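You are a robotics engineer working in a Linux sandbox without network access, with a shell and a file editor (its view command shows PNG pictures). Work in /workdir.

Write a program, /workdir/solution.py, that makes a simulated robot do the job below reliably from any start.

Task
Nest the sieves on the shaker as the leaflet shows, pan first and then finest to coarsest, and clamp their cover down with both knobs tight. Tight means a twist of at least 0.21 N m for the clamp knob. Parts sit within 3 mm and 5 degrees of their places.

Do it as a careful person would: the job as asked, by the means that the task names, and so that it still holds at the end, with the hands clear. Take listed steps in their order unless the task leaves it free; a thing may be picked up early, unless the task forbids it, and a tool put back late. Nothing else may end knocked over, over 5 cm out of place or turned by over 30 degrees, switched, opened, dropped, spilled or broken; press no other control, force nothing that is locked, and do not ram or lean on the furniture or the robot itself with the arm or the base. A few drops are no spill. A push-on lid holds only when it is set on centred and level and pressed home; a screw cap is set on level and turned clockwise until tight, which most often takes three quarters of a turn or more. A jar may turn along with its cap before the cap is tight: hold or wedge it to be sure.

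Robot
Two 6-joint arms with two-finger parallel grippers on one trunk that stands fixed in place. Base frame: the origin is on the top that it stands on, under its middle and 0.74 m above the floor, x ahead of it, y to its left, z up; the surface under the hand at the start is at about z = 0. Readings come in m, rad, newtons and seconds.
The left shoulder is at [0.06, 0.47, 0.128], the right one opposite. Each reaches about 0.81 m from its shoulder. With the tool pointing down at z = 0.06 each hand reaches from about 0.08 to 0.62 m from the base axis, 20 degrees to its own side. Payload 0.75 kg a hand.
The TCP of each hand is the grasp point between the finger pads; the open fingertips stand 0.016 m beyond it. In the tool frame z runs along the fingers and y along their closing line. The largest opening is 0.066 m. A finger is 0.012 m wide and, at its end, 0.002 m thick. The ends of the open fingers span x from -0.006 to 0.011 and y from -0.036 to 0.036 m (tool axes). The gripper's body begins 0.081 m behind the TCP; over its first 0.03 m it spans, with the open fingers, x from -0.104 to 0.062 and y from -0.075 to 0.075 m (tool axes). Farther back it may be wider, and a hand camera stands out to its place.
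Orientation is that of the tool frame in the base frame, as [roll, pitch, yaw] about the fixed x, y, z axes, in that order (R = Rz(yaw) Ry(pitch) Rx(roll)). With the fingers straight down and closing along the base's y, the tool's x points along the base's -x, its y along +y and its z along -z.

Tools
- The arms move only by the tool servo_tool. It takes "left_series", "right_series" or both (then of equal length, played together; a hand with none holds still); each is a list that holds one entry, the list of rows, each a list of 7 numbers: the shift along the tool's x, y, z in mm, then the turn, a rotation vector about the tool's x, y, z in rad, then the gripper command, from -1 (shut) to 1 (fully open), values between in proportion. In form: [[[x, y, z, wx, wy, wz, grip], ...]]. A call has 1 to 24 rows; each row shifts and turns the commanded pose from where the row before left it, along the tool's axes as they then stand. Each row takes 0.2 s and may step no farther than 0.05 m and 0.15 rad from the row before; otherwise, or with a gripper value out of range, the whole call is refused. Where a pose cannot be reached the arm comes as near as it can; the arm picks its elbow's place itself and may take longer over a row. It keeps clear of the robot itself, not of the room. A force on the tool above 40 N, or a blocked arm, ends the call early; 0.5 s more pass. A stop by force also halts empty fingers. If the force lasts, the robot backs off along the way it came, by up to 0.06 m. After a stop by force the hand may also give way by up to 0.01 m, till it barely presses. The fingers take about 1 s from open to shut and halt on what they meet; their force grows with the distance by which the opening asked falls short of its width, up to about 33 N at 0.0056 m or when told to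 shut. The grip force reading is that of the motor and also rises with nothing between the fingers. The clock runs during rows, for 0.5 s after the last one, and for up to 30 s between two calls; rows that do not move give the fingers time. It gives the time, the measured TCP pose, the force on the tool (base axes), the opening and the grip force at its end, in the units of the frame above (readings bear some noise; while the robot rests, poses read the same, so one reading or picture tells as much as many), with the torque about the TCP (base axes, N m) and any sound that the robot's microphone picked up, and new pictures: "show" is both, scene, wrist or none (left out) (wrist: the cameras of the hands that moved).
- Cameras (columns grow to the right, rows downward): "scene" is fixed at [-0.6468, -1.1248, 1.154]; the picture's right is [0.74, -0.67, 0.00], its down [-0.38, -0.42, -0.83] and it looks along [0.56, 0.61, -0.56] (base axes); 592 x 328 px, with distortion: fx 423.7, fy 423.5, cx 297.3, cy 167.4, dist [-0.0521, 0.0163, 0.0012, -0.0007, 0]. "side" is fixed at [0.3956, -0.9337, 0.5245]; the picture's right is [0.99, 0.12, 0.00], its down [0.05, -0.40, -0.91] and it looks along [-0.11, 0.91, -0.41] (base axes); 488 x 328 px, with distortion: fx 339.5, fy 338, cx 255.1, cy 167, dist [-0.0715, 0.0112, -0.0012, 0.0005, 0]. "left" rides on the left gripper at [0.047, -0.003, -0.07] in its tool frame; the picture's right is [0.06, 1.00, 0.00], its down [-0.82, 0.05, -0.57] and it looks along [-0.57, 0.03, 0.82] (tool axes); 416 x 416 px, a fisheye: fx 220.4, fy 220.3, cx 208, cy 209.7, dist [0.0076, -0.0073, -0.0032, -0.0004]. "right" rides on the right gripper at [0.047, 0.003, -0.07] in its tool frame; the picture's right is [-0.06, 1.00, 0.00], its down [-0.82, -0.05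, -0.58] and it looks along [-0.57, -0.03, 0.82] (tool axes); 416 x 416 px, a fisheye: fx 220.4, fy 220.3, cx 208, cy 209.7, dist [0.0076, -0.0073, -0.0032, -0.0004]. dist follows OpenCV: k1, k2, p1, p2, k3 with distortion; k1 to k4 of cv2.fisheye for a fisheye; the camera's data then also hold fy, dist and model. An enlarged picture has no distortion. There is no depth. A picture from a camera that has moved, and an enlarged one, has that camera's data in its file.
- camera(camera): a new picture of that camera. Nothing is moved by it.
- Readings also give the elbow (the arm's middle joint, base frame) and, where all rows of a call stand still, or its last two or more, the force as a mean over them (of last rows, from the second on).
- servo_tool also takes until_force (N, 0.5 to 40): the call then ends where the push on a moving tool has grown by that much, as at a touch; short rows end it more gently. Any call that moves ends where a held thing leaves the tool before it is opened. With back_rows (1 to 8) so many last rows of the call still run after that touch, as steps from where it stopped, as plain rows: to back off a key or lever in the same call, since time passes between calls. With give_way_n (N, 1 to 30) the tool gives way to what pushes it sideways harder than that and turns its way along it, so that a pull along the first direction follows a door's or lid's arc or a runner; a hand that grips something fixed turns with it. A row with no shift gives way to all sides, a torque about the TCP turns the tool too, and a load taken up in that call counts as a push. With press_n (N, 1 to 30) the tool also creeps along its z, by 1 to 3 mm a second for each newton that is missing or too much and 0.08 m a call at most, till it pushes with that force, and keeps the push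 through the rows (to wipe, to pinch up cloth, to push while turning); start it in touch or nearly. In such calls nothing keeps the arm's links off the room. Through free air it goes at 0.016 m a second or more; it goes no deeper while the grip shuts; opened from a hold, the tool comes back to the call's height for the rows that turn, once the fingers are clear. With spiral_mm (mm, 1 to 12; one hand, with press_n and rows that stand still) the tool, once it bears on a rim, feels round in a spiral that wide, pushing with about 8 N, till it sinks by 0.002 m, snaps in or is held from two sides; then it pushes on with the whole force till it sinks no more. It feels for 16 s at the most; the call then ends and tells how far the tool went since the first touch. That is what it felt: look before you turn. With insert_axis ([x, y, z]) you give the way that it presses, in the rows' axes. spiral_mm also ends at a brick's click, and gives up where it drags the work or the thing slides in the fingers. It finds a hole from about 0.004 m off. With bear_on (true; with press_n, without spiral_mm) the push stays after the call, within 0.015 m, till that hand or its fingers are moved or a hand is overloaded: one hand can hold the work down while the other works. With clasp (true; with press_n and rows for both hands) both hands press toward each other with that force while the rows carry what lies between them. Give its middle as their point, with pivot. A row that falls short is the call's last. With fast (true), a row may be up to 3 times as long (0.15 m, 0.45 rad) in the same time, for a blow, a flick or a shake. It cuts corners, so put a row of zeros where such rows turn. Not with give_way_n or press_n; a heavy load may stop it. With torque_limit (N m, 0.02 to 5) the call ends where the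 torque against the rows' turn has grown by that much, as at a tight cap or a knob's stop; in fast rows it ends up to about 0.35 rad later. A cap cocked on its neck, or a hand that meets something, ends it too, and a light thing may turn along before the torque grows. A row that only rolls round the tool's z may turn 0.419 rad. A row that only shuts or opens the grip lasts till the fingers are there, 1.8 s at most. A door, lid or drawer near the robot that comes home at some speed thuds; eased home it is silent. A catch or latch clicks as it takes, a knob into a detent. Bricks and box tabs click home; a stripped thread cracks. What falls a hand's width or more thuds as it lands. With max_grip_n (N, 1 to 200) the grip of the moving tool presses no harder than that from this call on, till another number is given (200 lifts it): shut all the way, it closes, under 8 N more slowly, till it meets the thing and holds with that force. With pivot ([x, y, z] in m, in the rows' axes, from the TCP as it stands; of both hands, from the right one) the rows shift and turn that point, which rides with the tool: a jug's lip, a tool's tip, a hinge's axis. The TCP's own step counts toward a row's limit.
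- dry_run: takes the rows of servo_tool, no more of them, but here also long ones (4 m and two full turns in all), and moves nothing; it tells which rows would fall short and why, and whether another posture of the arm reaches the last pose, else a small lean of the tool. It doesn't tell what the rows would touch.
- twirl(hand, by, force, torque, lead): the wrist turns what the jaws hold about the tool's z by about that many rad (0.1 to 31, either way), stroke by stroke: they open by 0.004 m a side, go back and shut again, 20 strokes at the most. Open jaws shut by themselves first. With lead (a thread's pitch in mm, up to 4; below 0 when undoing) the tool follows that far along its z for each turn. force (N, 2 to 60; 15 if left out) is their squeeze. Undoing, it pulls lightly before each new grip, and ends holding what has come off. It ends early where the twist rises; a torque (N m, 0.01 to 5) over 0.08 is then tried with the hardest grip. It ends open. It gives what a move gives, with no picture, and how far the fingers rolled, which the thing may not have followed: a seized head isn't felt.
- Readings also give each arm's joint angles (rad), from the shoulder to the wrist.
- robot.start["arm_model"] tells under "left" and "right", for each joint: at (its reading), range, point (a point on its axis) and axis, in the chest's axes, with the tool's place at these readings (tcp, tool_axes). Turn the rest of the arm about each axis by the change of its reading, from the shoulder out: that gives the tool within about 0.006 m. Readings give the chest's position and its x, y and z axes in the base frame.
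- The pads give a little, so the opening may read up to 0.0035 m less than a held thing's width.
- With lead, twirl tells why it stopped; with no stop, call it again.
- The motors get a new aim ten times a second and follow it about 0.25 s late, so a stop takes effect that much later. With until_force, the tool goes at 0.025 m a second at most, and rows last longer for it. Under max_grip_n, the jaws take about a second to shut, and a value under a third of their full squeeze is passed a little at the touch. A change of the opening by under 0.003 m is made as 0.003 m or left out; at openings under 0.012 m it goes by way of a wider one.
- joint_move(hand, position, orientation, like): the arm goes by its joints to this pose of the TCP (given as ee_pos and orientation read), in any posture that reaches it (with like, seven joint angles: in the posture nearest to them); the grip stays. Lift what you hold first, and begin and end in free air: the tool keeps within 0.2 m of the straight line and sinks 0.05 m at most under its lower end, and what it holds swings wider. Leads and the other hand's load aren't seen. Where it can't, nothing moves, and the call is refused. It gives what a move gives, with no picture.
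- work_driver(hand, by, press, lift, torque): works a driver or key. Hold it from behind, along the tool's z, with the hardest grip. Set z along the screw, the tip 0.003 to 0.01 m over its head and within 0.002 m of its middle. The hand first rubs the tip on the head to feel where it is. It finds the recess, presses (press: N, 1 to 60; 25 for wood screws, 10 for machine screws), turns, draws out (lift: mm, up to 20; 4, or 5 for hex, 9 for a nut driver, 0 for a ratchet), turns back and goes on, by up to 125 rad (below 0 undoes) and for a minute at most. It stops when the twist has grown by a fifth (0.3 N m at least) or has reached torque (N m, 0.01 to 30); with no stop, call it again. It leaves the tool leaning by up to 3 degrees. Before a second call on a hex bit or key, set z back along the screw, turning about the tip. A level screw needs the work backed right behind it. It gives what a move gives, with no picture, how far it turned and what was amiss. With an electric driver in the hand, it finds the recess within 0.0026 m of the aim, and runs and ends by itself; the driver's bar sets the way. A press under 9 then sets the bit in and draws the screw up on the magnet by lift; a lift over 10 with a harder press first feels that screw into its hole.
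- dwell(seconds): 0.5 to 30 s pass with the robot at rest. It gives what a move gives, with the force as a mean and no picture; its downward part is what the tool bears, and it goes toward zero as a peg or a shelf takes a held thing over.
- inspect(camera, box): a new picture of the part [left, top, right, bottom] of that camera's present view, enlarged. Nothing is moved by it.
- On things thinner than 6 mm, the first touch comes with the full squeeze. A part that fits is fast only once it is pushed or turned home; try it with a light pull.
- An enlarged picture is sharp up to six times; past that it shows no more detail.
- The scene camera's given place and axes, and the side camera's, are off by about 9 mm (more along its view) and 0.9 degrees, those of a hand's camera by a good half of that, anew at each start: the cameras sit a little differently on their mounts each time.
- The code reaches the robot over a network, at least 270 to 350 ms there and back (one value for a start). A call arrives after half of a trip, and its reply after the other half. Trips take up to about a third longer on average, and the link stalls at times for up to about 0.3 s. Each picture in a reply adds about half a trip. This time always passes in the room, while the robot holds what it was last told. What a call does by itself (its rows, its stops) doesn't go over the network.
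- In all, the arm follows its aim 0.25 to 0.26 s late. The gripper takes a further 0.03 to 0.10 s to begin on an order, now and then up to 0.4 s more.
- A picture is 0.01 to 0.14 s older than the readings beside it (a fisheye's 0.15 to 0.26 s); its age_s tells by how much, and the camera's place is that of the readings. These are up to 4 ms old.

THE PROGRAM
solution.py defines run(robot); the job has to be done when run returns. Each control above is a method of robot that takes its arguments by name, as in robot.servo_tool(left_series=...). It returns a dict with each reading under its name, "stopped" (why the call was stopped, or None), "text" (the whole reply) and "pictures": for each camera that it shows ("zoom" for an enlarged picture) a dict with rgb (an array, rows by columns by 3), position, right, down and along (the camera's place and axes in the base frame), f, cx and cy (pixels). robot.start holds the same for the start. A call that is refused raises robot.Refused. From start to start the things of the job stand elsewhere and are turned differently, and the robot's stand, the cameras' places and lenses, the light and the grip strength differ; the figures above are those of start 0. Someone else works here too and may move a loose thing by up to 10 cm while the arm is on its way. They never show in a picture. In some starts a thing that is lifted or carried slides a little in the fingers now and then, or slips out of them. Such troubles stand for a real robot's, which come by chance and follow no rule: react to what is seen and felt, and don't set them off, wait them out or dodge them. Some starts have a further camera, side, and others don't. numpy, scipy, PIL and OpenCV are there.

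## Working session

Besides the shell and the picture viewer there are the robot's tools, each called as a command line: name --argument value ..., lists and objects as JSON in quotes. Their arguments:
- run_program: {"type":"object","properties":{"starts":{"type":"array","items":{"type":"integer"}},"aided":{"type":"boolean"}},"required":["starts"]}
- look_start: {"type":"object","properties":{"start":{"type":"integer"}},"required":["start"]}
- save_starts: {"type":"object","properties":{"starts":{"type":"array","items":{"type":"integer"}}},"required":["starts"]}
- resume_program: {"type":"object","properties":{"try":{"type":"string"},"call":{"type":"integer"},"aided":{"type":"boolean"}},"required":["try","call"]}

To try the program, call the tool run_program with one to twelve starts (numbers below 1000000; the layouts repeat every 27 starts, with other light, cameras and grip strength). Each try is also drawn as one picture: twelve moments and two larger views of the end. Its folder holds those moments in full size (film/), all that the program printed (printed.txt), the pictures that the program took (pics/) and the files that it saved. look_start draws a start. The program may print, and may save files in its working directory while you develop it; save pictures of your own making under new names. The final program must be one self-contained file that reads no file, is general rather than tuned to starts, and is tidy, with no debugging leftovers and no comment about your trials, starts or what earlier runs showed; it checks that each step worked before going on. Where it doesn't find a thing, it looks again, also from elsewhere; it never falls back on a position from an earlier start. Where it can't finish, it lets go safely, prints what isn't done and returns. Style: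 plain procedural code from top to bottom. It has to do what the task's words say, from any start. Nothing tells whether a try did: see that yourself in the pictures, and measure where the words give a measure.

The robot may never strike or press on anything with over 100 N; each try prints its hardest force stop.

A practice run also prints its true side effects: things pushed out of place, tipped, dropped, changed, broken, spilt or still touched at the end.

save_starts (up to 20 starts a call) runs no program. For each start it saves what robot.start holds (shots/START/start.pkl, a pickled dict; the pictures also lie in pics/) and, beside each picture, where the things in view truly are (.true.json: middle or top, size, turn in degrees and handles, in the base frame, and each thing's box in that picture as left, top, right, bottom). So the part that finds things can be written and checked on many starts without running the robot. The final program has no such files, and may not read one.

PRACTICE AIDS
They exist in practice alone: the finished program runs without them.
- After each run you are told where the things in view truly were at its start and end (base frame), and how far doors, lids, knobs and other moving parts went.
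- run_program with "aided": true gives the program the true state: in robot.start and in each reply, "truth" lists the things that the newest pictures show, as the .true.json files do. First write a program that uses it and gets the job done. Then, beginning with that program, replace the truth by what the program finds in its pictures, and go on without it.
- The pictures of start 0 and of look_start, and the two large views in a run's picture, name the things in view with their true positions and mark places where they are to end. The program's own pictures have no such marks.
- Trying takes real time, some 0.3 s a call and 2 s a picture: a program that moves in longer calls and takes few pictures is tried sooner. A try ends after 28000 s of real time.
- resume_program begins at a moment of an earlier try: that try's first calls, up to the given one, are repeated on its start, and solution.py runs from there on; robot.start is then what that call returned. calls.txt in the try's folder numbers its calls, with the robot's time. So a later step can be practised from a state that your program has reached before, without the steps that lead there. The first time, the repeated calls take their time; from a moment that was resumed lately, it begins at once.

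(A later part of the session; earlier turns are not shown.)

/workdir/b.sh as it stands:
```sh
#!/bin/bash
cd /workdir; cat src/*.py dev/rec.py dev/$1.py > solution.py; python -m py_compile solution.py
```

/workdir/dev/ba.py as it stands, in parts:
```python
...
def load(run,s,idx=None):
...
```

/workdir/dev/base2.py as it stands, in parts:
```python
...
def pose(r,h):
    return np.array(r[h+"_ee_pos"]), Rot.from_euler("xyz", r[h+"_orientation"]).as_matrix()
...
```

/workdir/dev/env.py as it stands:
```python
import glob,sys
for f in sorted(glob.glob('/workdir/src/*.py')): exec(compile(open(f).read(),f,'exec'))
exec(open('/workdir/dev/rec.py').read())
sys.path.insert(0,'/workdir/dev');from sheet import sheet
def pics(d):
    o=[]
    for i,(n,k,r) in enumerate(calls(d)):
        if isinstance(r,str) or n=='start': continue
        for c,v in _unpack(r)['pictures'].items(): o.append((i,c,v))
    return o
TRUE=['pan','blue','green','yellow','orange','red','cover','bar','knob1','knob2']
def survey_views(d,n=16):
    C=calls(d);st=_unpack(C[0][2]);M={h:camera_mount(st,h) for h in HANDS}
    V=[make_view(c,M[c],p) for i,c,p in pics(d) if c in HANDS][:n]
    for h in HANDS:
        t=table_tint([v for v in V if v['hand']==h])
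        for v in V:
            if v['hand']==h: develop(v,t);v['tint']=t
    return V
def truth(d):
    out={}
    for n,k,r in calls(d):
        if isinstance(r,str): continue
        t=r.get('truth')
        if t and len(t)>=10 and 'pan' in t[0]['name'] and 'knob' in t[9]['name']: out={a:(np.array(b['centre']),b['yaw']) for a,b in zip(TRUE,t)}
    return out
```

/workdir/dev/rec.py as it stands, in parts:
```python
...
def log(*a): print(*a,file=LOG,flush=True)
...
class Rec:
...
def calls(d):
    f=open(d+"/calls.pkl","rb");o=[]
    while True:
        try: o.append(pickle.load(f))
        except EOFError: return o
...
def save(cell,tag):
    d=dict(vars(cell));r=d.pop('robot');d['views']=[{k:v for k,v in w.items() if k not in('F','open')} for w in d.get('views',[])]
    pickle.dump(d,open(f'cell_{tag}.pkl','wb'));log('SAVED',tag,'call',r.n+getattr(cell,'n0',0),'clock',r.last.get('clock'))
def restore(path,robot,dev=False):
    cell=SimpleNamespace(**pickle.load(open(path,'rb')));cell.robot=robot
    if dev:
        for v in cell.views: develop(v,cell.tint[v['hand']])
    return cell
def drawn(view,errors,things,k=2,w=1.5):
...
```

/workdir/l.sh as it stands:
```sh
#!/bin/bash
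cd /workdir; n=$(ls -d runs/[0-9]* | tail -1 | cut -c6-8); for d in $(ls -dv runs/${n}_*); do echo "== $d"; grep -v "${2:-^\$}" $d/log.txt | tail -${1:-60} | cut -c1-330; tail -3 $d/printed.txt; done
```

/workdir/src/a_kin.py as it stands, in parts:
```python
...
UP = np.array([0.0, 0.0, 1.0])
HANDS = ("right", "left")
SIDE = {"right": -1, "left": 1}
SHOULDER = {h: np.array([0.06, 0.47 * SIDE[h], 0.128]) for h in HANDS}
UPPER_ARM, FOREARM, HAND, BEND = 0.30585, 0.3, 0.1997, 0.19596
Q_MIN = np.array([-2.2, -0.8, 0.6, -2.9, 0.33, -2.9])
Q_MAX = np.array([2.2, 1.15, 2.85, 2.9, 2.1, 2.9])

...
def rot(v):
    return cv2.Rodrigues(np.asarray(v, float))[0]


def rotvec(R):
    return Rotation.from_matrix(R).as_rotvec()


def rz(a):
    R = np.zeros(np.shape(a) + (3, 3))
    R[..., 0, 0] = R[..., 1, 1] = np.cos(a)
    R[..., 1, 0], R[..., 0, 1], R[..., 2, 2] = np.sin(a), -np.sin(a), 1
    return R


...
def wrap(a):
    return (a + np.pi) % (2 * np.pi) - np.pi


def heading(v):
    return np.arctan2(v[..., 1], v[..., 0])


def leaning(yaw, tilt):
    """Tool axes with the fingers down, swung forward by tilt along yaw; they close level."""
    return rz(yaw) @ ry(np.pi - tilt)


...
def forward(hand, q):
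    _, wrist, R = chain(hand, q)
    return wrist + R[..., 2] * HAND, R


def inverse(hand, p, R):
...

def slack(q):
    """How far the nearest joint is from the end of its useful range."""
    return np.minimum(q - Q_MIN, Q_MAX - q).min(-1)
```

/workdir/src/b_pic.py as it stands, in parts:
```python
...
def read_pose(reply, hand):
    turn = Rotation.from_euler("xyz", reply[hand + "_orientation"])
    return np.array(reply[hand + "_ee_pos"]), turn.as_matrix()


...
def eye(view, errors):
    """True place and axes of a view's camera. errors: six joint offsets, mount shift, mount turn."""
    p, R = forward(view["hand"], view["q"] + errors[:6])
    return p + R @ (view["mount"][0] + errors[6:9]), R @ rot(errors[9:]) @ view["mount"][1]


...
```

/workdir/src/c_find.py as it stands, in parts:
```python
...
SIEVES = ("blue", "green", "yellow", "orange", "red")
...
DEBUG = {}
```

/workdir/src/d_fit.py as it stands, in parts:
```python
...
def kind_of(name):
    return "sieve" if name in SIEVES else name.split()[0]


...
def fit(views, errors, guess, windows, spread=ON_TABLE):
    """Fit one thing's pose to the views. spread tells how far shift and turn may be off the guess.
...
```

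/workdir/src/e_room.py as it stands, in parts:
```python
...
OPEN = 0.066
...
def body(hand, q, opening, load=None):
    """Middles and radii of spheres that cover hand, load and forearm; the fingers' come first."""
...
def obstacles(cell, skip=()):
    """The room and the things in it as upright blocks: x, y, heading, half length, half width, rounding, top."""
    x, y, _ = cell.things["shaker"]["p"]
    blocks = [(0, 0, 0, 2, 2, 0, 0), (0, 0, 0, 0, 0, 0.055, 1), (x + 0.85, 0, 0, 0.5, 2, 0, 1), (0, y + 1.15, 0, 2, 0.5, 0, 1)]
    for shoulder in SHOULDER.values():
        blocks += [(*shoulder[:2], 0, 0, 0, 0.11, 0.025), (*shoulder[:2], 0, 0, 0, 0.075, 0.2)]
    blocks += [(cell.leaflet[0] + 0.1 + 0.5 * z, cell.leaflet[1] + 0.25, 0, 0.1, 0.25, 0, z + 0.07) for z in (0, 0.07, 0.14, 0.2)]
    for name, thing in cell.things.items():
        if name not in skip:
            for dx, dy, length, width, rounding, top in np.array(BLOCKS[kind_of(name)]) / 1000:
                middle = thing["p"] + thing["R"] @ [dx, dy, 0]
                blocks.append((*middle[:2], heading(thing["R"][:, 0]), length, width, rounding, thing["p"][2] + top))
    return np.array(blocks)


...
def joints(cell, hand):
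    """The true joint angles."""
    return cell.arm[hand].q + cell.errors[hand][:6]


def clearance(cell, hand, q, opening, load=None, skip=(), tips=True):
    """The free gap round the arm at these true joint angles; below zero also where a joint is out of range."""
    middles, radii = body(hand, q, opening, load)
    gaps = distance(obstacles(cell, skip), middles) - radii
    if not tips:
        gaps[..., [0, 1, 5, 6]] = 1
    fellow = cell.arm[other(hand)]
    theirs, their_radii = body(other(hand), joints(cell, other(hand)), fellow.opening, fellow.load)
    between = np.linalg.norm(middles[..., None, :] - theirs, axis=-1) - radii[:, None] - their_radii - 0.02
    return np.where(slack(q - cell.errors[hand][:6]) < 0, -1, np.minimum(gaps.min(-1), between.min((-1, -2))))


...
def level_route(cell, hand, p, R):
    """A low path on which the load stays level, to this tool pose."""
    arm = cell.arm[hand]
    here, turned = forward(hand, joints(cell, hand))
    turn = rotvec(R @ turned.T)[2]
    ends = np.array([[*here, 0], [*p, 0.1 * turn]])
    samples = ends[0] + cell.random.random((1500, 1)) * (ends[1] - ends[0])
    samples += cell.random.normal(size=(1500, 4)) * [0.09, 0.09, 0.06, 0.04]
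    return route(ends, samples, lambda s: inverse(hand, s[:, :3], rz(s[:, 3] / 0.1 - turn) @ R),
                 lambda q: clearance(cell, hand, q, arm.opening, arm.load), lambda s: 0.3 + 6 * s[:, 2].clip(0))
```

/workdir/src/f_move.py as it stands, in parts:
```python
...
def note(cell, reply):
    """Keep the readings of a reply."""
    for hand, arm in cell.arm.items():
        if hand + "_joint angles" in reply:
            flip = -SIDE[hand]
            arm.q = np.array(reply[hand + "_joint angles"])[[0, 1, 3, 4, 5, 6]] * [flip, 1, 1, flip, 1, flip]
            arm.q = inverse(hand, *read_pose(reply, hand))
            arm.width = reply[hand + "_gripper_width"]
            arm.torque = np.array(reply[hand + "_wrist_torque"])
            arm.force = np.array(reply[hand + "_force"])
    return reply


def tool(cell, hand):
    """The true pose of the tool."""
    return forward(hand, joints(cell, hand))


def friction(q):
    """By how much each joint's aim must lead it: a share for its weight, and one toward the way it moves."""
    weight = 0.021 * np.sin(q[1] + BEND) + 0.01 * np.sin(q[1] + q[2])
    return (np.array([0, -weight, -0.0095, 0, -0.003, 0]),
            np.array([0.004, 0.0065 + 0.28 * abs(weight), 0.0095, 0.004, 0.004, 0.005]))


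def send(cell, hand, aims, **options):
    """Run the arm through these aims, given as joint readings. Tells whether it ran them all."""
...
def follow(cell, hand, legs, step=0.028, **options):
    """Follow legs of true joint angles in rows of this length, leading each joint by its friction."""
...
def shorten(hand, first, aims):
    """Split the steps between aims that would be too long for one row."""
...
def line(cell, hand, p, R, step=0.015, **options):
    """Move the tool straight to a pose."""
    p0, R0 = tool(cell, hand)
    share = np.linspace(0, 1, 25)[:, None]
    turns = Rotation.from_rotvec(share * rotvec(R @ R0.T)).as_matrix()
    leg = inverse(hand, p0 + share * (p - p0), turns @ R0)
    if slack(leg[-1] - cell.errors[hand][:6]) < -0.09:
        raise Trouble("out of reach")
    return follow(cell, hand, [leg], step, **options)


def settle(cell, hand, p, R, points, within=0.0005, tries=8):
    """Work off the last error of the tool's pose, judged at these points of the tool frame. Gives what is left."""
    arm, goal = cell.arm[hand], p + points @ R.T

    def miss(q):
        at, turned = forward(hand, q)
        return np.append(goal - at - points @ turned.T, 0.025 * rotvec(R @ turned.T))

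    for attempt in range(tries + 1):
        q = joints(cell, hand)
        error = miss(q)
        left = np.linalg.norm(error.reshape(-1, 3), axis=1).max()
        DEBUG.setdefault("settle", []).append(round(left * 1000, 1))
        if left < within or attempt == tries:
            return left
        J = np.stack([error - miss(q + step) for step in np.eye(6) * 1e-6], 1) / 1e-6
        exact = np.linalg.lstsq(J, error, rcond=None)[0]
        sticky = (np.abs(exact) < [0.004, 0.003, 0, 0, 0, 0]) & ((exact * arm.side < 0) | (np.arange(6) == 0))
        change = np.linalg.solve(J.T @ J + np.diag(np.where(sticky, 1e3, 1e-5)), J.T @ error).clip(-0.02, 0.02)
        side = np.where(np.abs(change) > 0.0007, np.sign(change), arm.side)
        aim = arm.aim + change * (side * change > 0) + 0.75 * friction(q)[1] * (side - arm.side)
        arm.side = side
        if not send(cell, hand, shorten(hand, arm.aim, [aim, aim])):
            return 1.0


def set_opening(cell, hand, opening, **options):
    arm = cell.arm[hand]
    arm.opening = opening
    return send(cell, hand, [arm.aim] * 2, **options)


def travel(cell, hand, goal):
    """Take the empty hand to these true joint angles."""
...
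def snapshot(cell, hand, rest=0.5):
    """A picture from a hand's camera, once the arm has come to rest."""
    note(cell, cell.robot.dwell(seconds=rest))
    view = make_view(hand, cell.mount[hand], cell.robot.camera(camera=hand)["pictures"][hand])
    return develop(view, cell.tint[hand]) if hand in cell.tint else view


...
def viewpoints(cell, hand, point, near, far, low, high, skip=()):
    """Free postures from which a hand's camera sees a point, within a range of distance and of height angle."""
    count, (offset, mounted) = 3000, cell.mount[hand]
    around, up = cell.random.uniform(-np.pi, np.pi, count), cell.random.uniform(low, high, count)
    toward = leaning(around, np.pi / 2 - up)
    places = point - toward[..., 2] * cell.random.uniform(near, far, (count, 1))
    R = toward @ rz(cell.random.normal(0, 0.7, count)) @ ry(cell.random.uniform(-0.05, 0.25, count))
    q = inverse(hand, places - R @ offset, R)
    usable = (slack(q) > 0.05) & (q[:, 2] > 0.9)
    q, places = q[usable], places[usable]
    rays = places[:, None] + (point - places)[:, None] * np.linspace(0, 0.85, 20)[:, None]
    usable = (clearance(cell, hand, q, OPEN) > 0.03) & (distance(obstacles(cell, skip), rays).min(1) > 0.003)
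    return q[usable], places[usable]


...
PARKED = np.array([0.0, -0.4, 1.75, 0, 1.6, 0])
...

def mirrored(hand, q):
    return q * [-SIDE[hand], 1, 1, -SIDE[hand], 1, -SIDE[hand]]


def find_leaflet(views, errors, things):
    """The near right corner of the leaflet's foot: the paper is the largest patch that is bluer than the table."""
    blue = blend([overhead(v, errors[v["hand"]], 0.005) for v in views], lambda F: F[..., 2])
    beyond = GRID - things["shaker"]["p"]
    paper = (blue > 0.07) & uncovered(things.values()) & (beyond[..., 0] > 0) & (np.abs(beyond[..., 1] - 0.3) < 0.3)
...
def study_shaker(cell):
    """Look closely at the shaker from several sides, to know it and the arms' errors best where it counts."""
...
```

View /workdir/v/a.png

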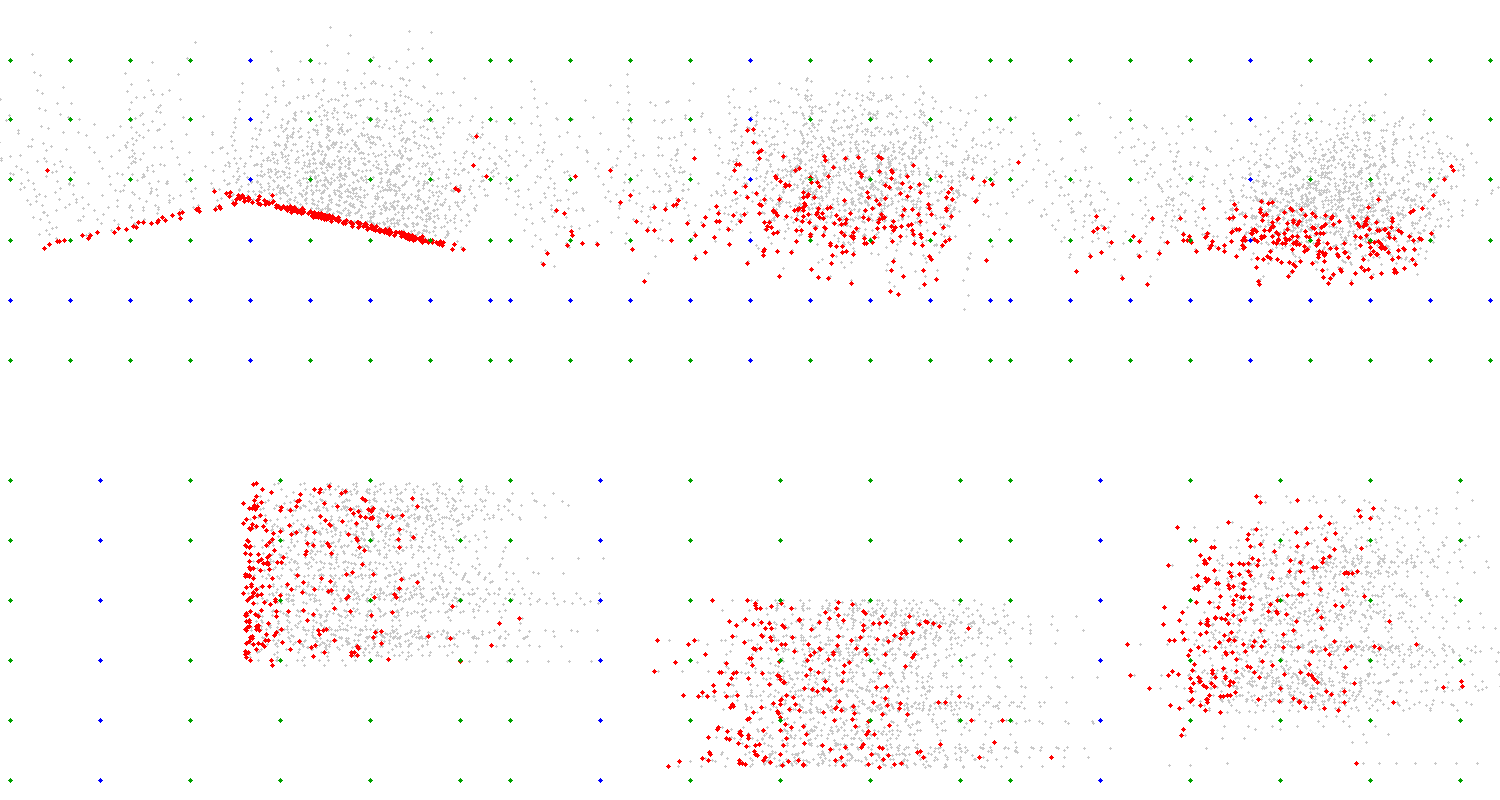

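```bash
cd /workdir && python - <<'E'
exec(open('/workdir/dev/env.py').read())
B,OK=pickle.load(open('v/keep.pkl','rb'))
q=np.array([mirrored(h,x) for h,x in B]);print(np.percentile(q[:,0],[1,3,5,10,50,90,100]))
for h,x in B:
    if mirrored(h,x)[0]<1.3: print(h,x,forward(h,x)[0],clearance if 0 else '', (np.hypot(*(body(h,x,0.066)[0][:22,:2]-SHOULDER[h][:2]).T)-body(h,x,0.066)[1][:22]).min().round(3))
E
python - <<'E'
s=open('/workdir/src/a_kin.py').read()
s=s.replace("Q_MIN = np.array([-2.2, -0.8, 0.6, -2.9, 0.33, -2.9])\nQ_MAX = np.array([2.2, 1.15, 2.85, 2.9, 2.1, 2.9])",
"# The useful range of the right arm's joints; the left arm's is its mirror image.\nQ_MIN = np.array([-1.2, -0.8, 0.6, -2.85, 0.33, -2.85])\nQ_MAX = np.array([1.3, 1.15, 2.85, 2.85, 2.12, 2.85])")
s=s.replace('''def slack(q):
    """How far the nearest joint is from the end of its useful range."""
''','''def mirrored(hand, q):
    return q * [-SIDE[hand], 1, 1, -SIDE[hand], 1, -SIDE[hand]]


def slack(hand, q):
    """How far the nearest joint is from the end of its useful range."""
    q = mirrored(hand, q)
''')
open('/workdir/src/a_kin.py','w').write(s)
s=open('/workdir/src/e_room.py').read()
s=s.replace("slack(q - cell","slack(hand, q - cell")
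s=s.replace('''    here, turned = forward(hand, joints(cell, hand))
    turn = rotvec(R @ turned.T)[2]
''','''    here, turned = forward(hand, joints(cell, hand))
    change = inverse(hand, p, R) - joints(cell, hand)
    turn = change[0] - change[5] + wrap(heading(R[:, 1]) - heading(turned[:, 1]) - change[0] + change[5])
''')
open('/workdir/src/e_room.py','w').write(s)
s=open('/workdir/src/f_move.py').read()
s=s.replace("slack(leg[-1] - cell.errors[hand][:6]) < -0.09","slack(hand, leg[-1] - cell.errors[hand][:6]) < -0.07").replace("slack(q) > 0.05","slack(hand, q) > 0.1")
s=s.replace('''def mirrored(hand, q):
    return q * [-SIDE[hand], 1, 1, -SIDE[hand], 1, -SIDE[hand]]


''','')
s=s.replace('''            flip = -SIDE[hand]
            arm.q = np.array(reply[hand + "_joint angles"])[[0, 1, 3, 4, 5, 6]] * [flip, 1, 1, flip, 1, flip]
''','')
s=s.replace("R = toward @ rz(cell.random.normal(0, 0.7, count))","R = toward @ rz(cell.random.uniform(-1.2, 1.2, count))")
open('/workdir/src/f_move.py','w').write(s)
E
cat > src/g_carry.py <<'E'
# ---------------------------------------------------------------- picking and placing

PAD = np.array([0.0025, 0, 0.011])
WALL = 0.0487
APPROACH_OPENING = {"sieve": 0.026, "pan": 0.026, "cover": 0.04, "bar": 0.056, "knob": 0.05}
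IN_HAND = np.array([0.003] * 3 + [0.1, 0.1, 0.05])
RING = np.array([(0.045, 0, 0), (-0.045, 0, 0), (0, 0.045, 0), (0, -0.045, 0)])


def holds(name):
    """Ways to hold a thing: the tool's pose in the thing's axes, and a mark-down for the less secure ones."""
    kind, ways = kind_of(name), []
    for degrees in range(-45, 50, 5):
        R, odd = leaning(0, np.radians(degrees)), 0.0002 * abs(degrees - 25)
        if kind in ("sieve", "pan"):
            points = [(0, WALL, 0.0225), (0, -WALL, 0.0225)]
        else:
            points = {"cover": [(0, 0, 0.0195)], "knob": [(0, 0, 0.0145)], "bar": [(0, 0, 0.009)]}[kind]
        ways += [(point - R @ PAD, R, odd) for point in np.array(points)]
    return ways


def put(thing, hold):
    """The tool's pose when it has this hold on a thing."""
    return thing["p"] + thing["R"] @ hold[0], thing["R"] @ hold[1]


def carried(name, hold):
    """The pose in the tool frame of a thing in this hold."""
    return dict(name=name, p=-hold[1].T @ hold[0], R=hold[1].T)


def ease(cell, hand, name, p, R, rises):
    """How roomy and how well within reach these tool poses are, also when raised; in metres of clearance."""
    worst = 1
    for rise in rises:
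        q = inverse(hand, p + rise * UP, R)
        gap = clearance(cell, hand, q, APPROACH_OPENING[kind_of(name)], skip=[name], tips=False)
        worst = np.minimum(worst, np.minimum(gap.clip(None, 0.03), 0.1 * slack(hand, q - cell.errors[hand][:6])))
    return worst - 0.003 * np.abs(q[..., 5]).clip(1.2) - 0.02 * (1.1 - q[..., 2]).clip(0) + 0.0036


def choose(cell, name, goal, hands):
    """The best hand and hold for taking a thing to a goal: its merit, the hand, the hold and how the goal is turned."""
    turns = rz(np.arange(0, 2 * np.pi, np.pi if name == "bar" else np.pi / 18))
    best, thing = (-np.inf,), cell.things[name]
    for hand in hands:
        for p, R, odd in holds(name):
            hold = turns @ p, turns @ R
            at_pick = ease(cell, hand, name, thing["p"] + hold[0] @ thing["R"].T, thing["R"] @ hold[1], (0, 0.06))
            at_goal = ease(cell, hand, name, goal["p"] + hold[0] @ goal["R"].T, goal["R"] @ hold[1], (0, 0.03))
            i, j = at_pick.argmax(), at_goal.argmax()
            merit = min(at_pick[i], at_goal[j]) + 0.2 * (at_pick[i] + at_goal[j]) - odd
            if merit > best[0]:
                best = merit, hand, (hold[0][i], hold[1][i]), goal["R"] @ turns[j] @ turns[i].T
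                DEBUG["choose"] = at_pick[i], at_goal[j], np.degrees(np.arcsin(R[0, 2])), p[1], j * 10
    return best


def measure_load(cell, hand, views):
    """Fit the pose of the load in the fingers. Tells whether it is still there."""
    arm = cell.arm[hand]
    p, R = forward(hand, views[0]["q"] + cell.errors[hand][:6])
    guess = dict(arm.load, p=p + R @ arm.load["p"], R=R @ arm.load["R"])
    seen = fit(views, cell.errors, guess, [12, 8, 6, 4, 3, 2.5, 2, 2], IN_HAND)
    DEBUG["seen"] = seen
    log("   load", seen["name"], "shift", (seen["p"] - guess["p"]) * 1e3, "turn", np.degrees(rotvec(seen["R"] @ guess["R"].T)), round(seen["match"], 2), seen["count"], "width", arm.width)
    keep(cell, views, [seen])
    if seen["match"] < 0.3:
        return False
    arm.load = dict(name=seen["name"], p=R.T @ (seen["p"] - p), R=R.T @ seen["R"])
    return True


def pick(cell, hand, name, hold):
    arm, thing = cell.arm[hand], cell.things[name]
    p, R = put(thing, hold)
    arm.opening = OPEN
    travel(cell, hand, inverse(hand, p + 0.06 * UP, R))
    view = snapshot(cell, hand)
    seen = fit([view], cell.errors, thing, [6, 4, 3, 2, 1.5, 1.5])
    log("   hover", name, (seen["p"] - thing["p"]) * 1e3, round(seen["match"], 2), seen["count"])
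    keep(cell, [view], [seen])
    cell.things[name] = seen
    p, R = put(seen, hold)
    arm.opening = APPROACH_OPENING[kind_of(name)]
    for rise in (0.024, 0):
        line(cell, hand, p + rise * UP, R, 0.01)
        settle(cell, hand, p + rise * UP, R, PAD[None], 0.001)
    set_opening(cell, hand, 0)
    arm.load = carried(name, hold)
    del cell.things[name]
    line(cell, hand, p + 0.035 * UP, R, 0.008)
    return measure_load(cell, hand, [snapshot(cell, hand)])


def holding_at(load, p, R):
    """The tool pose that brings the load to this pose."""
    turned = R @ load["R"].T
    return p - turned @ load["p"], turned


def place(cell, hand, p, R):
    arm = cell.arm[hand]
    name = arm.load["name"]
    follow(cell, hand, level_route(cell, hand, *holding_at(arm.load, p + 0.028 * UP, R)), 0.02)
    measure_load(cell, hand, [snapshot(cell, hand)])
    points = RING @ arm.load["R"].T + arm.load["p"]
    for rise, within in ((0.018, 0.001), (0.011, 0.0006)):
        line(cell, hand, *holding_at(arm.load, p + rise * UP, R), 0.005)
        settle(cell, hand, *holding_at(arm.load, p + rise * UP, R), points, within)
    measure_load(cell, hand, [snapshot(cell, hand)])
    at, turned = holding_at(arm.load, p, R)
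    line(cell, hand, at, turned, 0.003)
    log("   down", (tool(cell, hand)[0] - at) * 1e3, arm.force)
    measure_load(cell, hand, [snapshot(cell, hand)])
    set_opening(cell, hand, APPROACH_OPENING[kind_of(name)])
    arm.load = None
    cell.things[name] = dict(name=name, p=p, R=R)
    line(cell, hand, at + 0.03 * UP, turned, 0.008)
    arm.opening = OPEN
    line(cell, hand, at + 0.04 * UP - 0.03 * turned[:, 2], turned)
    view = snapshot(cell, hand)
    seen = fit([view], cell.errors, cell.things[name], [6, 4, 3, 2, 1.5, 1.5], IN_HAND)
    log("   placed", name, (seen["p"] - p) * 1e3, np.degrees(rotvec(seen["R"] @ R.T)), round(seen["match"], 2), seen["count"])
    keep(cell, [view], [seen, cell.things["shaker"]])


E
cat >> dev/rec.py <<'E'
KEPT=[0]
def keep(cell,views,things):
    for v in views:
        KEPT[0]+=1;cv2.imwrite(f'k{KEPT[0]:03d}_{things[0]["name"].replace(" ","")}.png',drawn(v,cell.errors,things)[...,::-1])
        pickle.dump(({k:x for k,x in v.items() if k not in('F','open')},things,dict(cell.errors),cell.tint),open(f'k{KEPT[0]:03d}.pkl','wb'))
    t=[(x['name'][-5:],x['centre'],x.get('tilt')) for x in cell.robot.last.get('truth') or [] if x['centre'][2]>0.02 and 'leaf' not in x['name']]
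    log('   k',KEPT[0],'call',cell.robot.n,'truth',t[-1:] if t else '',DEBUG.pop('settle',''))
E
cat > dev/e22.py <<'E'
def run(robot):
    robot=Rec(robot);cell=restore('../014_start0/cell_survey.pkl',robot,True);note(cell,robot.start);t=time.time()
    study_shaker(cell);log('study',time.time()-t,cell.errors,cell.things['shaker']['p']);save(cell,'study')
    sh=cell.things['shaker']
    for k,name in enumerate(('pan',)+SIEVES[:2]):
        goal=dict(p=sh['p']+(0.065+0.022*k)*UP,R=sh['R']);t=time.time()
        merit,hand,hold,R=choose(cell,name,goal,HANDS);log(name,hand,merit,DEBUG['choose'],time.time()-t)
        pick(cell,hand,name,hold);place(cell,hand,goal['p'],R)
        travel(cell,hand,mirrored(hand,PARKED));save(cell,name)
E
./b.sh e22; head -52 runs/014_start0/calls.txt | tail -4
```

```text
[0.6226 1.3247 1.3314 1.3355 1.3485 1.3604 1.3851]
right [ 0.7943 -0.3578  2.6344 -0.2017  0.9178 -1.1835] [ 0.2022 -0.3706  0.0383]  0.092
right [ 0.5333 -0.2729  2.6168 -0.3995  1.0145 -0.8494] [ 0.2292 -0.4467  0.038 ]  0.096
right [ 0.7882 -0.525   2.5347 -0.2488  1.3087 -0.8831] [ 0.1925 -0.4041  0.0988]  0.082
right [ 0.4819 -0.4923  2.622   0.0347  1.0461  0.7066] [ 0.1974 -0.3913  0.0619]  0.101
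right [ 0.4105 -0.2553  2.4075  0.2135  1.5176  0.3373] [ 0.1664 -0.3776  0.0999]  0.108
left [-0.7051 -0.1366  2.6101 -0.612   1.0787 -0.6667] [0.1082 0.2962 0.0345]  0.101
49 60.0 s camera
50 62.1 s joint_move
51 91.5 s servo_tool
52 92.8 s dwell
```

```bash
cd /workdir && sed -i 's/(\*shoulder\[:2\], 0, 0, 0, 0.11, 0.025), (\*shoulder\[:2\], 0, 0, 0, 0.075, 0.2)\]/(*shoulder[:2], 0, 0, 0, 0.1, 0.26)]/' src/e_room.py && ./b.sh e22
```

```text
(no output)
```

resume_program --try "014_start0" --call 50 --aided true

```text
start 0: the program ran to its end; ended at 369 s after 166 calls; force stops 0; side effects: none; picture: runs/017_start0/film.png
truly, at the start (base frame, m): catch pan middle [0.436, -0.324, 0.015], turned 111.0 degrees; nesting sieve middle [0.24, 0.456, 0.015], turned 79.0 degrees; nesting sieve middle [0.224, -0.197, 0.015], turned 163.0 degrees; nesting sieve middle [0.428, 0.247, 0.015], turned -105.0 degrees; nesting sieve middle [0.233, -0.393, 0.015], turned 3.0 degrees; nesting sieve middle [0.201, 0.254, 0.015], turned -22.0 degrees; nest cover middle [0.467, 0.433, 0.015], turned -65.0 degrees; clamp bar middle [0.21, 0.064, 0.006], turned 113.0 degrees; clamp knob middle [0.635, -0.11, 0.011], turned -145.0 degrees; clamp knob middle [0.39, -0.17, 0.011], turned 71.0 degrees
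truly, at the end (base frame, m): catch pan middle [0.435, 0.039, 0.082], turned 161.0 degrees; nesting sieve middle [0.434, 0.039, 0.104], turned -29.0 degrees; nesting sieve middle [0.433, 0.038, 0.126], turned 60.0 degrees; nesting sieve middle [0.428, 0.247, 0.015], turned -105.0 degrees; nesting sieve middle [0.233, -0.393, 0.015], turned 3.0 degrees; nesting sieve middle [0.201, 0.254, 0.015], turned -22.0 degrees; nest cover middle [0.467, 0.433, 0.015], turned -65.0 degrees; clamp bar middle [0.21, 0.064, 0.006], turned 113.0 degrees; clamp knob middle [0.635, -0.11, 0.011], turned -145.0 degrees; clamp knob middle [0.39, -0.17, 0.011], turned 71.0 degrees; leaflet middle [0.679, 0.36, 0.133], turned -90.0 degrees
```

```bash
cd /workdir && ./l.sh
```

```text
== runs/017_start0
study 90.02650690078735 {'right': array([-0.0135,  0.0019, -0.006 ,  0.0593, -0.0673,  0.0304, -0.    , -0.0059,  0.003 , -0.0066, -0.0067,  0.0016]), 'left': array([ 0.0045,  0.0034, -0.0012,  0.0215, -0.0314,  0.0034, -0.0036,  0.0042,  0.0018,  0.0059, -0.0019, -0.0003])} [0.4455 0.0437 0.    ]
SAVED study call 43 clock 168.2
pan right 0.0276418228109371 (np.float64(0.029084294146818974), np.float64(0.020687469984644418), np.float64(40.000000000000014), np.float64(0.0487), np.int64(40)) 0.7716405391693115
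   hover pan [-0.1703 -0.3747 -0.    ] 0.75 101
   k 1 call 46 truth  
   load pan shift [-1.4363 -1.7374 -0.0567] turn [-1.8225 -0.2673 -0.0034] 0.74 64 width 0.0031
   k 2 call 57 truth [('h pan', [0.436, -0.325, 0.052], 1)] [np.float64(1.7), np.float64(1.2), np.float64(0.7), np.float64(1.2), np.float64(1.6), np.float64(1.3), np.float64(0.6)]
   load pan shift [-0.3676  0.3574 -0.1541] turn [ 0.5845  0.1785 -0.0089] 0.74 63 width 0.0031
   k 3 call 61 truth [('h pan', [0.433, 0.037, 0.106], 1)] 
   load pan shift [0.0749 0.0753 0.0494] turn [ 0.0321 -0.0656 -0.0009] 0.77 63 width 0.0031
   k 4 call 75 truth [('h pan', [0.433, 0.039, 0.092], 1)] [np.float64(1.7), np.float64(1.6), np.float64(0.9), np.float64(2.2), np.float64(2.0), np.float64(1.7), np.float64(1.5), np.float64(0.6), np.float64(1.2), np.float64(2.1), np.float64(1.2), np.float64(2.8)]
   down [ 0.1127 -0.5587  0.8424] [0.8 2.1 2.8]
   load pan shift [0.2857 0.1755 0.137 ] turn [-0.0378 -0.1311 -0.0003] 0.7 65 width 0.0027
   k 5 call 78 truth [('h pan', [0.434, 0.04, 0.082], 0)] 
   placed pan [ 0.3367 -0.3745 -0.8079] [-0.2864 -0.2321  0.0015] 0.81 113
   k 6 call 83 truth [('h pan', [0.434, 0.04, 0.082], 0)] 
SAVED pan call 85 clock 237.0
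blue left 0.030247769065298084 (np.float64(0.026615013868264387), np.float64(0.023270638576371003), np.float64(40.000000000000014), np.float64(-0.0487), np.int64(330)) 0.648979902267456
   hover blue [ 0.6302 -0.0171  0.    ] 0.68 157
   k 7 call 88 truth [('h pan', [0.434, 0.04, 0.082], 0)] 
   load blue shift [ 0.4409 -2.2508  0.9383] turn [-0.7298  0.8353 -0.0153] 0.72 91 width 0.0037
   k 8 call 96 truth [('sieve', [0.241, 0.451, 0.052], 1)] [np.float64(1.2), np.float64(0.7), np.float64(1.5), np.float64(1.0)]
   load blue shift [-0.1361 -0.194  -0.1821] turn [-0.341   0.1996 -0.0005] 0.75 93 width 0.0037
   k 9 call 100 truth [('sieve', [0.436, 0.04, 0.129], 1)] 
   load blue shift [-0.291   0.0464  0.0957] turn [-0.0109  0.0984  0.0003] 0.75 91 width 0.0037
   k 10 call 111 truth [('sieve', [0.436, 0.039, 0.114], 0)] [np.float64(2.3), np.float64(4.2), np.float64(1.8), np.float64(0.8), np.float64(1.5), np.float64(2.4), np.float64(1.2), np.float64(1.1), np.float64(0.2)]
   down [-1.6463 -1.2251  1.5042] [-0.1  0.6  4.6]
   load blue shift [ 1.566   0.9161 -0.3689] turn [ 1.1404 -0.7545 -0.001 ] 0.65 91 width 0.0037
   k 11 call 114 truth [('sieve', [0.435, 0.039, 0.104], 0)] 
   placed blue [-0.8797 -1.426   1.6915] [ 0.1927  0.6683 -0.0066] 0.65 177
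   k 12 call 119 truth [('sieve', [0.435, 0.039, 0.104], 0)] 
SAVED blue call 121 clock 296.6
green right 0.02540128378470002 (np.float64(0.026325668533592236), np.float64(0.02011345839831798), np.float64(45.00000000000001), np.float64(0.0487), np.int64(40)) 0.8819069862365723
   hover green [ 0.5443 -0.3077 -0.    ] 0.75 168
   k 13 call 125 truth [('sieve', [0.435, 0.039, 0.104], 0)] 
   load green shift [ 1.8123 -0.2065  0.9969] turn [ 1.6918  1.6687 -0.0067] 0.68 96 width 0.0037
   k 14 call 133 truth [('sieve', [0.228, -0.2, 0.053], 2)] [np.float64(2.9), np.float64(0.8), np.float64(3.0), np.float64(0.9)]
   load green shift [ 0.1817  0.0939 -0.5913] turn [ 0.1763  0.2558 -0.0005] 0.63 106 width 0.0037
   k 15 call 137 truth [('sieve', [0.435, 0.037, 0.153], 1)] 
   load green shift [ 0.2014  0.0709 -0.0725] turn [ 0.0747 -0.164  -0.0002] 0.66 106 width 0.0037
   k 16 call 157 truth [('sieve', [0.434, 0.041, 0.136], 1)] [np.float64(3.8), np.float64(2.3), np.float64(5.0), np.float64(3.6), np.float64(6.1), np.float64(1.9), np.float64(3.2), np.float64(2.5), np.float64(2.3), np.float64(2.0), np.float64(1.9), np.float64(1.9), np.float64(4.5), np.float64(1.3), np.float64(2.0), np.float64(3.
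   down [-0.8596 -1.9192  0.4672] [0.  0.7 2.5]
   load green shift [-0.5808  0.0388  0.3765] turn [-0.1112  0.0997 -0.0014] 0.68 106 width 0.0037
   k 17 call 160 truth [('sieve', [0.433, 0.038, 0.126], 0)] 
   placed green [-0.7353 -1.705  -0.365 ] [-0.1869 -0.0431  0.0013] 0.84 178
   k 18 call 165 truth [('sieve', [0.433, 0.038, 0.126], 0)] 
SAVED green call 166 clock 369.3
```

```bash
cd /workdir && cat >> dev/env.py <<'E'
def aims(d,cell=None):
    cmd={h:forward(h,cell.arm[h].aim) for h in HANDS} if cell else {};o=[]
    for i,(n,k,r) in enumerate(calls(d)):
        if isinstance(r,str): continue
        if n=='joint_move': cmd[k['hand']]=np.array(k['position']),Rotation.from_euler('xyz',k['orientation']).as_matrix()
        for h in HANDS:
            if n=='servo_tool' and h+'_series' in k:
                p,R=cmd[h]
                for row in k[h+'_series'][0]: p=p+R@np.array(row[:3])/1e3;R=R@rot(row[3:6])
                cmd[h]=p,R;o.append((i,h,len(k[h+'_series'][0]),inverse(h,p,R),inverse(h,*read_pose(r,h))))
                if r['stopped']: cmd[h]=read_pose(r,h)
            elif n=='dwell' and o and o[-1][1]==h: o.append((i,h,0,inverse(h,*cmd[h]),inverse(h,*read_pose(r,h))))
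    return o
E
python - <<'E'
exec(open('/workdir/dev/env.py').read())
np.set_printoptions(precision=1,formatter={'float':lambda x:'%6.1f'%x})
A=aims('runs/017_start0',restore('runs/014_start0/cell_survey.pkl',None))
for a,b in zip(A,A[1:]):
    if 135<=b[0]<=160 or 100<=b[0]<=112: print(b[0],b[2],'daim',(b[3]-a[3])*1e3,'dq',(b[4]-a[4])*1e3,'err-bias',(b[3]-b[4]-friction(b[4])[0])*1e3)
print(b[4],friction(b[4])[1]*1e3)
E
```

```text
101 2 daim [  -1.9   11.2   35.8   30.8  -20.2  -32.9] dq [   0.9   10.6   19.4   17.5  -20.4  -10.7] err-bias [   1.8   12.4    4.6    5.1    0.1   -5.0]
102 2 daim [   0.0    0.0  -22.2  -16.3   12.2   17.1] dq [  -1.2    2.5   -4.2   -6.2   10.6   -1.3] err-bias [   3.0    9.9  -13.4   -4.9    1.7   13.5]
103 2 daim [   0.0    0.0   -8.1   -2.0    1.6   10.1] dq [   1.1   -0.0  -12.2   -4.1    2.3   10.9] err-bias [   1.9   10.0   -9.3   -2.9    1.0   12.8]
104 2 daim [   0.0    0.0   17.3   -3.0   -0.0    3.4] dq [  -0.0   -0.3    2.2   -9.3    2.8   13.1] err-bias [   1.9   10.3    5.8    3.3   -1.8    3.0]
105 2 daim [  -8.0    7.1   25.6   33.2  -31.1  -46.0] dq [  -0.1    6.3   18.7   25.0  -22.5  -31.8] err-bias [  -6.0   11.1   12.8   11.5  -10.4  -11.2]
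106 2 daim [  -0.0    0.0  -16.9  -11.3   -0.8   12.6] dq [  -3.5    1.2    0.9    0.7   -2.1   -3.1] err-bias [  -2.5    9.9   -5.0   -0.5   -9.0    4.5]
107 2 daim [   0.0   -0.0   -2.4   15.4    8.5  -11.7] dq [  -0.4   -0.1    1.4   11.3   -2.4   -6.1] err-bias [  -2.1   10.0   -8.8    3.6    1.9   -1.1]
108 2 daim [   0.0    0.0   -3.0    0.5    4.3   -0.2] dq [  -0.1    0.2   -0.6   -0.2    0.5    0.2] err-bias [  -2.0    9.9  -11.2    4.3    5.8   -1.6]
109 2 daim [   0.0   -0.0   -2.7    0.9    4.3   -0.6] dq [   0.7   -0.7   -1.7   -0.7    2.5    1.8] err-bias [  -2.7   10.5  -12.1    6.0    7.6   -4.0]
110 0 daim [   0.0    0.0    0.0    0.0    0.0    0.0] dq [  -0.7    1.6   -3.8    0.5    4.6   -1.8] err-bias [  -2.0    9.0   -8.4    5.5    3.1   -2.3]
112 4 daim [  -0.1   12.6   43.9   17.5  -43.9  -27.4] dq [  -1.1    7.2   22.7   12.6  -32.3  -18.4] err-bias [  -1.0   14.3   12.9   10.3   -8.5  -11.3]
135 5 daim [-113.6  261.3 -414.6  127.5  111.0 -189.6] dq [-108.5  261.1 -410.5  124.1  114.6 -185.4] err-bias [  -0.6   19.3  -20.3    3.3    1.7   -2.1]
136 0 daim [   0.0    0.0    0.0    0.0    0.0    0.0] dq [   0.4    0.1   -1.2    1.0   -1.2    1.1] err-bias [  -1.0   19.2  -19.1    2.3    2.9   -3.2]
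138 2 daim [  10.1    3.4   46.1  -25.2  -35.3   27.3] dq [   3.1    1.6   36.6  -18.6  -37.2   24.1] err-bias [   6.0   20.9   -9.5   -4.2    4.8    0.0]
139 2 daim [   0.0    6.4  -32.9   14.0   13.9  -18.1] dq [   0.2   17.9  -38.4   17.5   23.9  -23.0] err-bias [   5.8    9.6   -4.1   -7.7   -5.2    5.0]
140 2 daim [   0.0  -31.7   33.5  -16.1  -21.4   20.2] dq [   0.8   -3.9   21.5  -25.9  -16.7   24.5] err-bias [   5.0  -18.2    7.9    2.1   -9.9    0.7]
141 2 daim [   0.0   -7.1  -16.2   18.2    7.2  -16.7] dq [   0.0  -14.6    0.6   24.5    3.1  -16.1] err-bias [   5.0  -10.9   -8.9   -4.2   -5.8    0.1]
142 2 daim [   0.0   27.9   -2.7  -18.2   -7.8   14.3] dq [   0.3    3.3   -7.9  -15.5   -4.5   10.7] err-bias [   4.6   13.8   -3.7   -6.9   -9.1    3.7]
143 2 daim [   0.0    4.4   19.6    7.8    8.8  -10.3] dq [   0.3    9.8   -1.0    2.8   10.4   -5.2] err-bias [   4.3    8.6   16.9   -2.0  -10.8   -1.4]
144 2 daim [   0.0  -25.6    6.0   -8.1  -13.4   10.6] dq [   1.0    0.5    3.8   -2.9   -3.6    0.9] err-bias [   3.3  -17.5   19.1   -7.1  -20.5    8.3]
145 2 daim [   0.0   -5.1    2.3   -3.6   -3.5    5.2] dq [  -0.4   -3.8    8.3  -12.1  -10.5   14.2] err-bias [   3.7  -18.9   13.2    1.4  -13.6   -0.7]
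146 2 daim [   0.0   -1.7  -20.0   16.2   12.5  -17.6] dq [   0.1   -3.5   -1.0   20.4    4.8  -19.5] err-bias [   3.6  -17.1   -5.8   -2.7   -5.8    1.2]
147 2 daim [  -0.0   35.8   28.0  -17.5  -15.9   22.7] dq [   0.5    2.2   21.5  -16.7  -21.5   20.4] err-bias [   3.1   16.5    0.7   -3.6   -0.3    3.5]
148 2 daim [   0.0    3.2  -23.0   -3.3    9.9    1.1] dq [   0.1    5.8  -11.3   -9.1   10.8    4.4] err-bias [   3.0   13.9  -11.0    2.2   -1.2    0.3]
149 2 daim [   0.0    0.0   -3.2   13.3   -6.8  -12.6] dq [   0.0    2.5  -10.9   16.0    2.1   -6.2] err-bias [   3.0   11.5   -3.3   -0.5  -10.1   -6.1]
150 2 daim [  -0.0  -25.4   27.5  -16.6   -8.7   10.6] dq [  -0.6   -1.0   16.7   -6.2   -9.8   -0.6] err-bias [   3.6  -13.0    7.5  -10.9   -8.9    5.1]
151 2 daim [   0.0   -4.4  -17.5   -2.1    6.8    2.2] dq [   1.0   -4.9    0.2  -13.2    0.8   10.9] err-bias [   2.5  -12.5  -10.1    0.1   -3.0   -3.6]
152 2 daim [   0.0    0.0   -1.0   11.7   -8.3  -12.1] dq [  -0.4   -0.7   -0.6   14.5   -8.6  -13.0] err-bias [   2.9  -11.8  -10.6   -2.6   -2.6   -2.6]
153 2 daim [   0.0    0.0   15.0  -13.5   10.9   15.2] dq [  -0.1   -6.0   17.9  -16.6    0.1   15.6] err-bias [   3.1   -5.9  -13.5    0.5    8.2   -3.0]
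154 2 daim [   0.0   27.7  -34.3   17.1    8.3  -17.3] dq [  -0.1    1.0  -23.8   12.5   11.5  -12.3] err-bias [   3.2   20.9  -24.0    5.1    4.9   -8.0]
155 2 daim [   0.0    6.5   17.3   -6.9   -8.9    9.6] dq [  -0.0    5.8    5.5    1.9   -8.9   -2.2] err-bias [   3.2   21.6  -12.2   -3.7    5.0    3.8]
156 0 daim [   0.0    0.0    0.0    0.0    0.0    0.0] dq [   0.7   -0.1    1.8   -4.1   -1.1    3.9] err-bias [   2.5   21.8  -14.0    0.4    6.1   -0.1]
158 4 daim [  -0.4   -0.5   41.6   -7.4  -28.8   16.3] dq [  -0.1    1.1   27.8  -12.1  -16.9   15.0] err-bias [   2.3   20.2   -0.3    5.1   -5.8    1.1]
159 0 daim [   0.0    0.0    0.0    0.0    0.0    0.0] dq [   0.1   -0.3    1.9   -0.7   -1.4    1.0] err-bias [   2.2   20.5   -2.1    5.8   -4.4    0.1]
[   0.0   -0.4    1.7   -0.1    1.7   -0.0] [   4.0    8.0    9.5    4.0    4.0    5.0]
```

```bash
cd /workdir && python - <<'E'
s=open('src/f_move.py').read()
a=s.index('def settle(');b=s.index('def set_opening')
s=s[:a]+'''def settle(cell, hand, p, R, points, within, height=0.002, lean=0.025, tries=8):
    """Work off the last error of the tool's pose, with the small joints where they can do it.

    within bounds the level error of these points of the tool frame, height their mean height and lean the turn."""
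    arm, goal = cell.arm[hand], p + points @ R.T

    def miss(q):
        at, turned = forward(hand, q)
        off = goal - at - points @ turned.T
        return np.concatenate([off[:, :2].ravel() / within / len(off) ** 0.5, [off[:, 2].mean() / height],
                               rotvec(R @ turned.T) / lean])

    def size(error):
        return max(np.linalg.norm(error[:-4]), abs(error[-4]), np.linalg.norm(error[-3:]))

    for _ in range(tries):
        q = joints(cell, hand)
        error = miss(q)
        DEBUG.setdefault("settle", []).append(float(round(size(error), 1)))
        if size(error) < 1:
            return True
        J = np.stack([error - miss(q + step) for step in np.eye(6) * 1e-6], 1) / 1e-6
        for used in ([3, 4, 5], [2, 3, 4, 5], [0, 3, 4, 5], [0, 2, 3, 4, 5], [1, 2, 3, 4, 5], [0, 1, 2, 3, 4, 5]):
            change = np.zeros(6)
            change[used] = np.linalg.solve(J[:, used].T @ J[:, used] + 300 * np.eye(len(used)), J[:, used].T @ error)
            if size(error - J @ change) < 0.8:
                break
        DEBUG["settle"].append("".join(map(str, used[:-3])))
        side = np.where(np.abs(change) > 0.001, np.sign(change), arm.side)
        aim = arm.aim + 0.8 * change.clip(-0.03, 0.03) * (side * change > 0) + 0.7 * friction(q)[1] * (side - arm.side)
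        arm.side = side
        if not send(cell, hand, shorten(hand, arm.aim, [aim] * 4)):
            break
    return size(miss(joints(cell, hand))) < 1


'''+s[b:]
open('src/f_move.py','w').write(s)
E
cat > dev/e23.py <<'E'
def run(robot):
    robot=Rec(robot);cell=restore('../017_start0/cell_green.pkl',robot);note(cell,robot.start);rng=np.random.default_rng(0)
    for h in HANDS:
        n=0
        while n<10:
            p=np.array([rng.uniform(0.4,0.46),SIDE[h]*rng.uniform(-0.03,0.1),0.3]);R=leaning(-SIDE[h]*rng.uniform(0.4,1.3),rng.uniform(0.5,0.8));q=inverse(h,p+0.02*UP,R)
            if clearance(cell,h,q,OPEN)<0.04: continue
            n+=1;travel(cell,h,q);o=[]
            for rise in (0.01,0.003):
                line(cell,h,p+rise*UP,R,0.004);send(cell,h,[cell.arm[h].aim]*2);settle(cell,h,p+rise*UP,R,PAD[None],0.0004);o.append(DEBUG.pop('settle'))
            line(cell,h,p,R,0.002);send(cell,h,[cell.arm[h].aim]*2)
            log(h,'q2 %.2f'%q[2],*[' '.join(str(x) if isinstance(x,float) else '['+x+']' for x in a)+' |' for a in o],((tool(cell,h)[0]+tool(cell,h)[1]@PAD-p-R@PAD)*1e3).round(1))
        travel(cell,h,mirrored(h,PARKED))
E
./b.sh e23; tail -2 runs/017_start0/calls.txt
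```

```text
215 363.1 s camera
216 369.3 s servo_tool
```

resume_program --try "017_start0" --call 216 --aided true

```text
start 0: the program ran to its end; ended at 922 s after 353 calls; force stops 0; side effects: none; picture: runs/018_start0/film.png
truly, at the start (base frame, m): catch pan middle [0.436, -0.324, 0.015], turned 111.0 degrees; nesting sieve middle [0.24, 0.456, 0.015], turned 79.0 degrees; nesting sieve middle [0.224, -0.197, 0.015], turned 163.0 degrees; nesting sieve middle [0.428, 0.247, 0.015], turned -105.0 degrees; nesting sieve middle [0.233, -0.393, 0.015], turned 3.0 degrees; nesting sieve middle [0.201, 0.254, 0.015], turned -22.0 degrees; nest cover middle [0.467, 0.433, 0.015], turned -65.0 degrees; clamp bar middle [0.21, 0.064, 0.006], turned 113.0 degrees; clamp knob middle [0.635, -0.11, 0.011], turned -145.0 degrees; clamp knob middle [0.39, -0.17, 0.011], turned 71.0 degrees
truly, at the end (base frame, m): catch pan middle [0.435, 0.039, 0.082], turned 161.0 degrees; nesting sieve middle [0.434, 0.039, 0.104], turned -29.0 degrees; nesting sieve middle [0.433, 0.038, 0.126], turned 60.0 degrees; nesting sieve middle [0.428, 0.247, 0.015], turned -105.0 degrees; nesting sieve middle [0.233, -0.393, 0.015], turned 3.0 degrees; nesting sieve middle [0.201, 0.254, 0.015], turned -22.0 degrees; nest cover middle [0.467, 0.433, 0.015], turned -65.0 degrees; clamp bar middle [0.21, 0.064, 0.006], turned 113.0 degrees; clamp knob middle [0.635, -0.11, 0.011], turned -145.0 degrees; clamp knob middle [0.39, -0.17, 0.011], turned 71.0 degrees; leaflet middle [0.679, 0.36, 0.133], turned -90.0 degrees
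```

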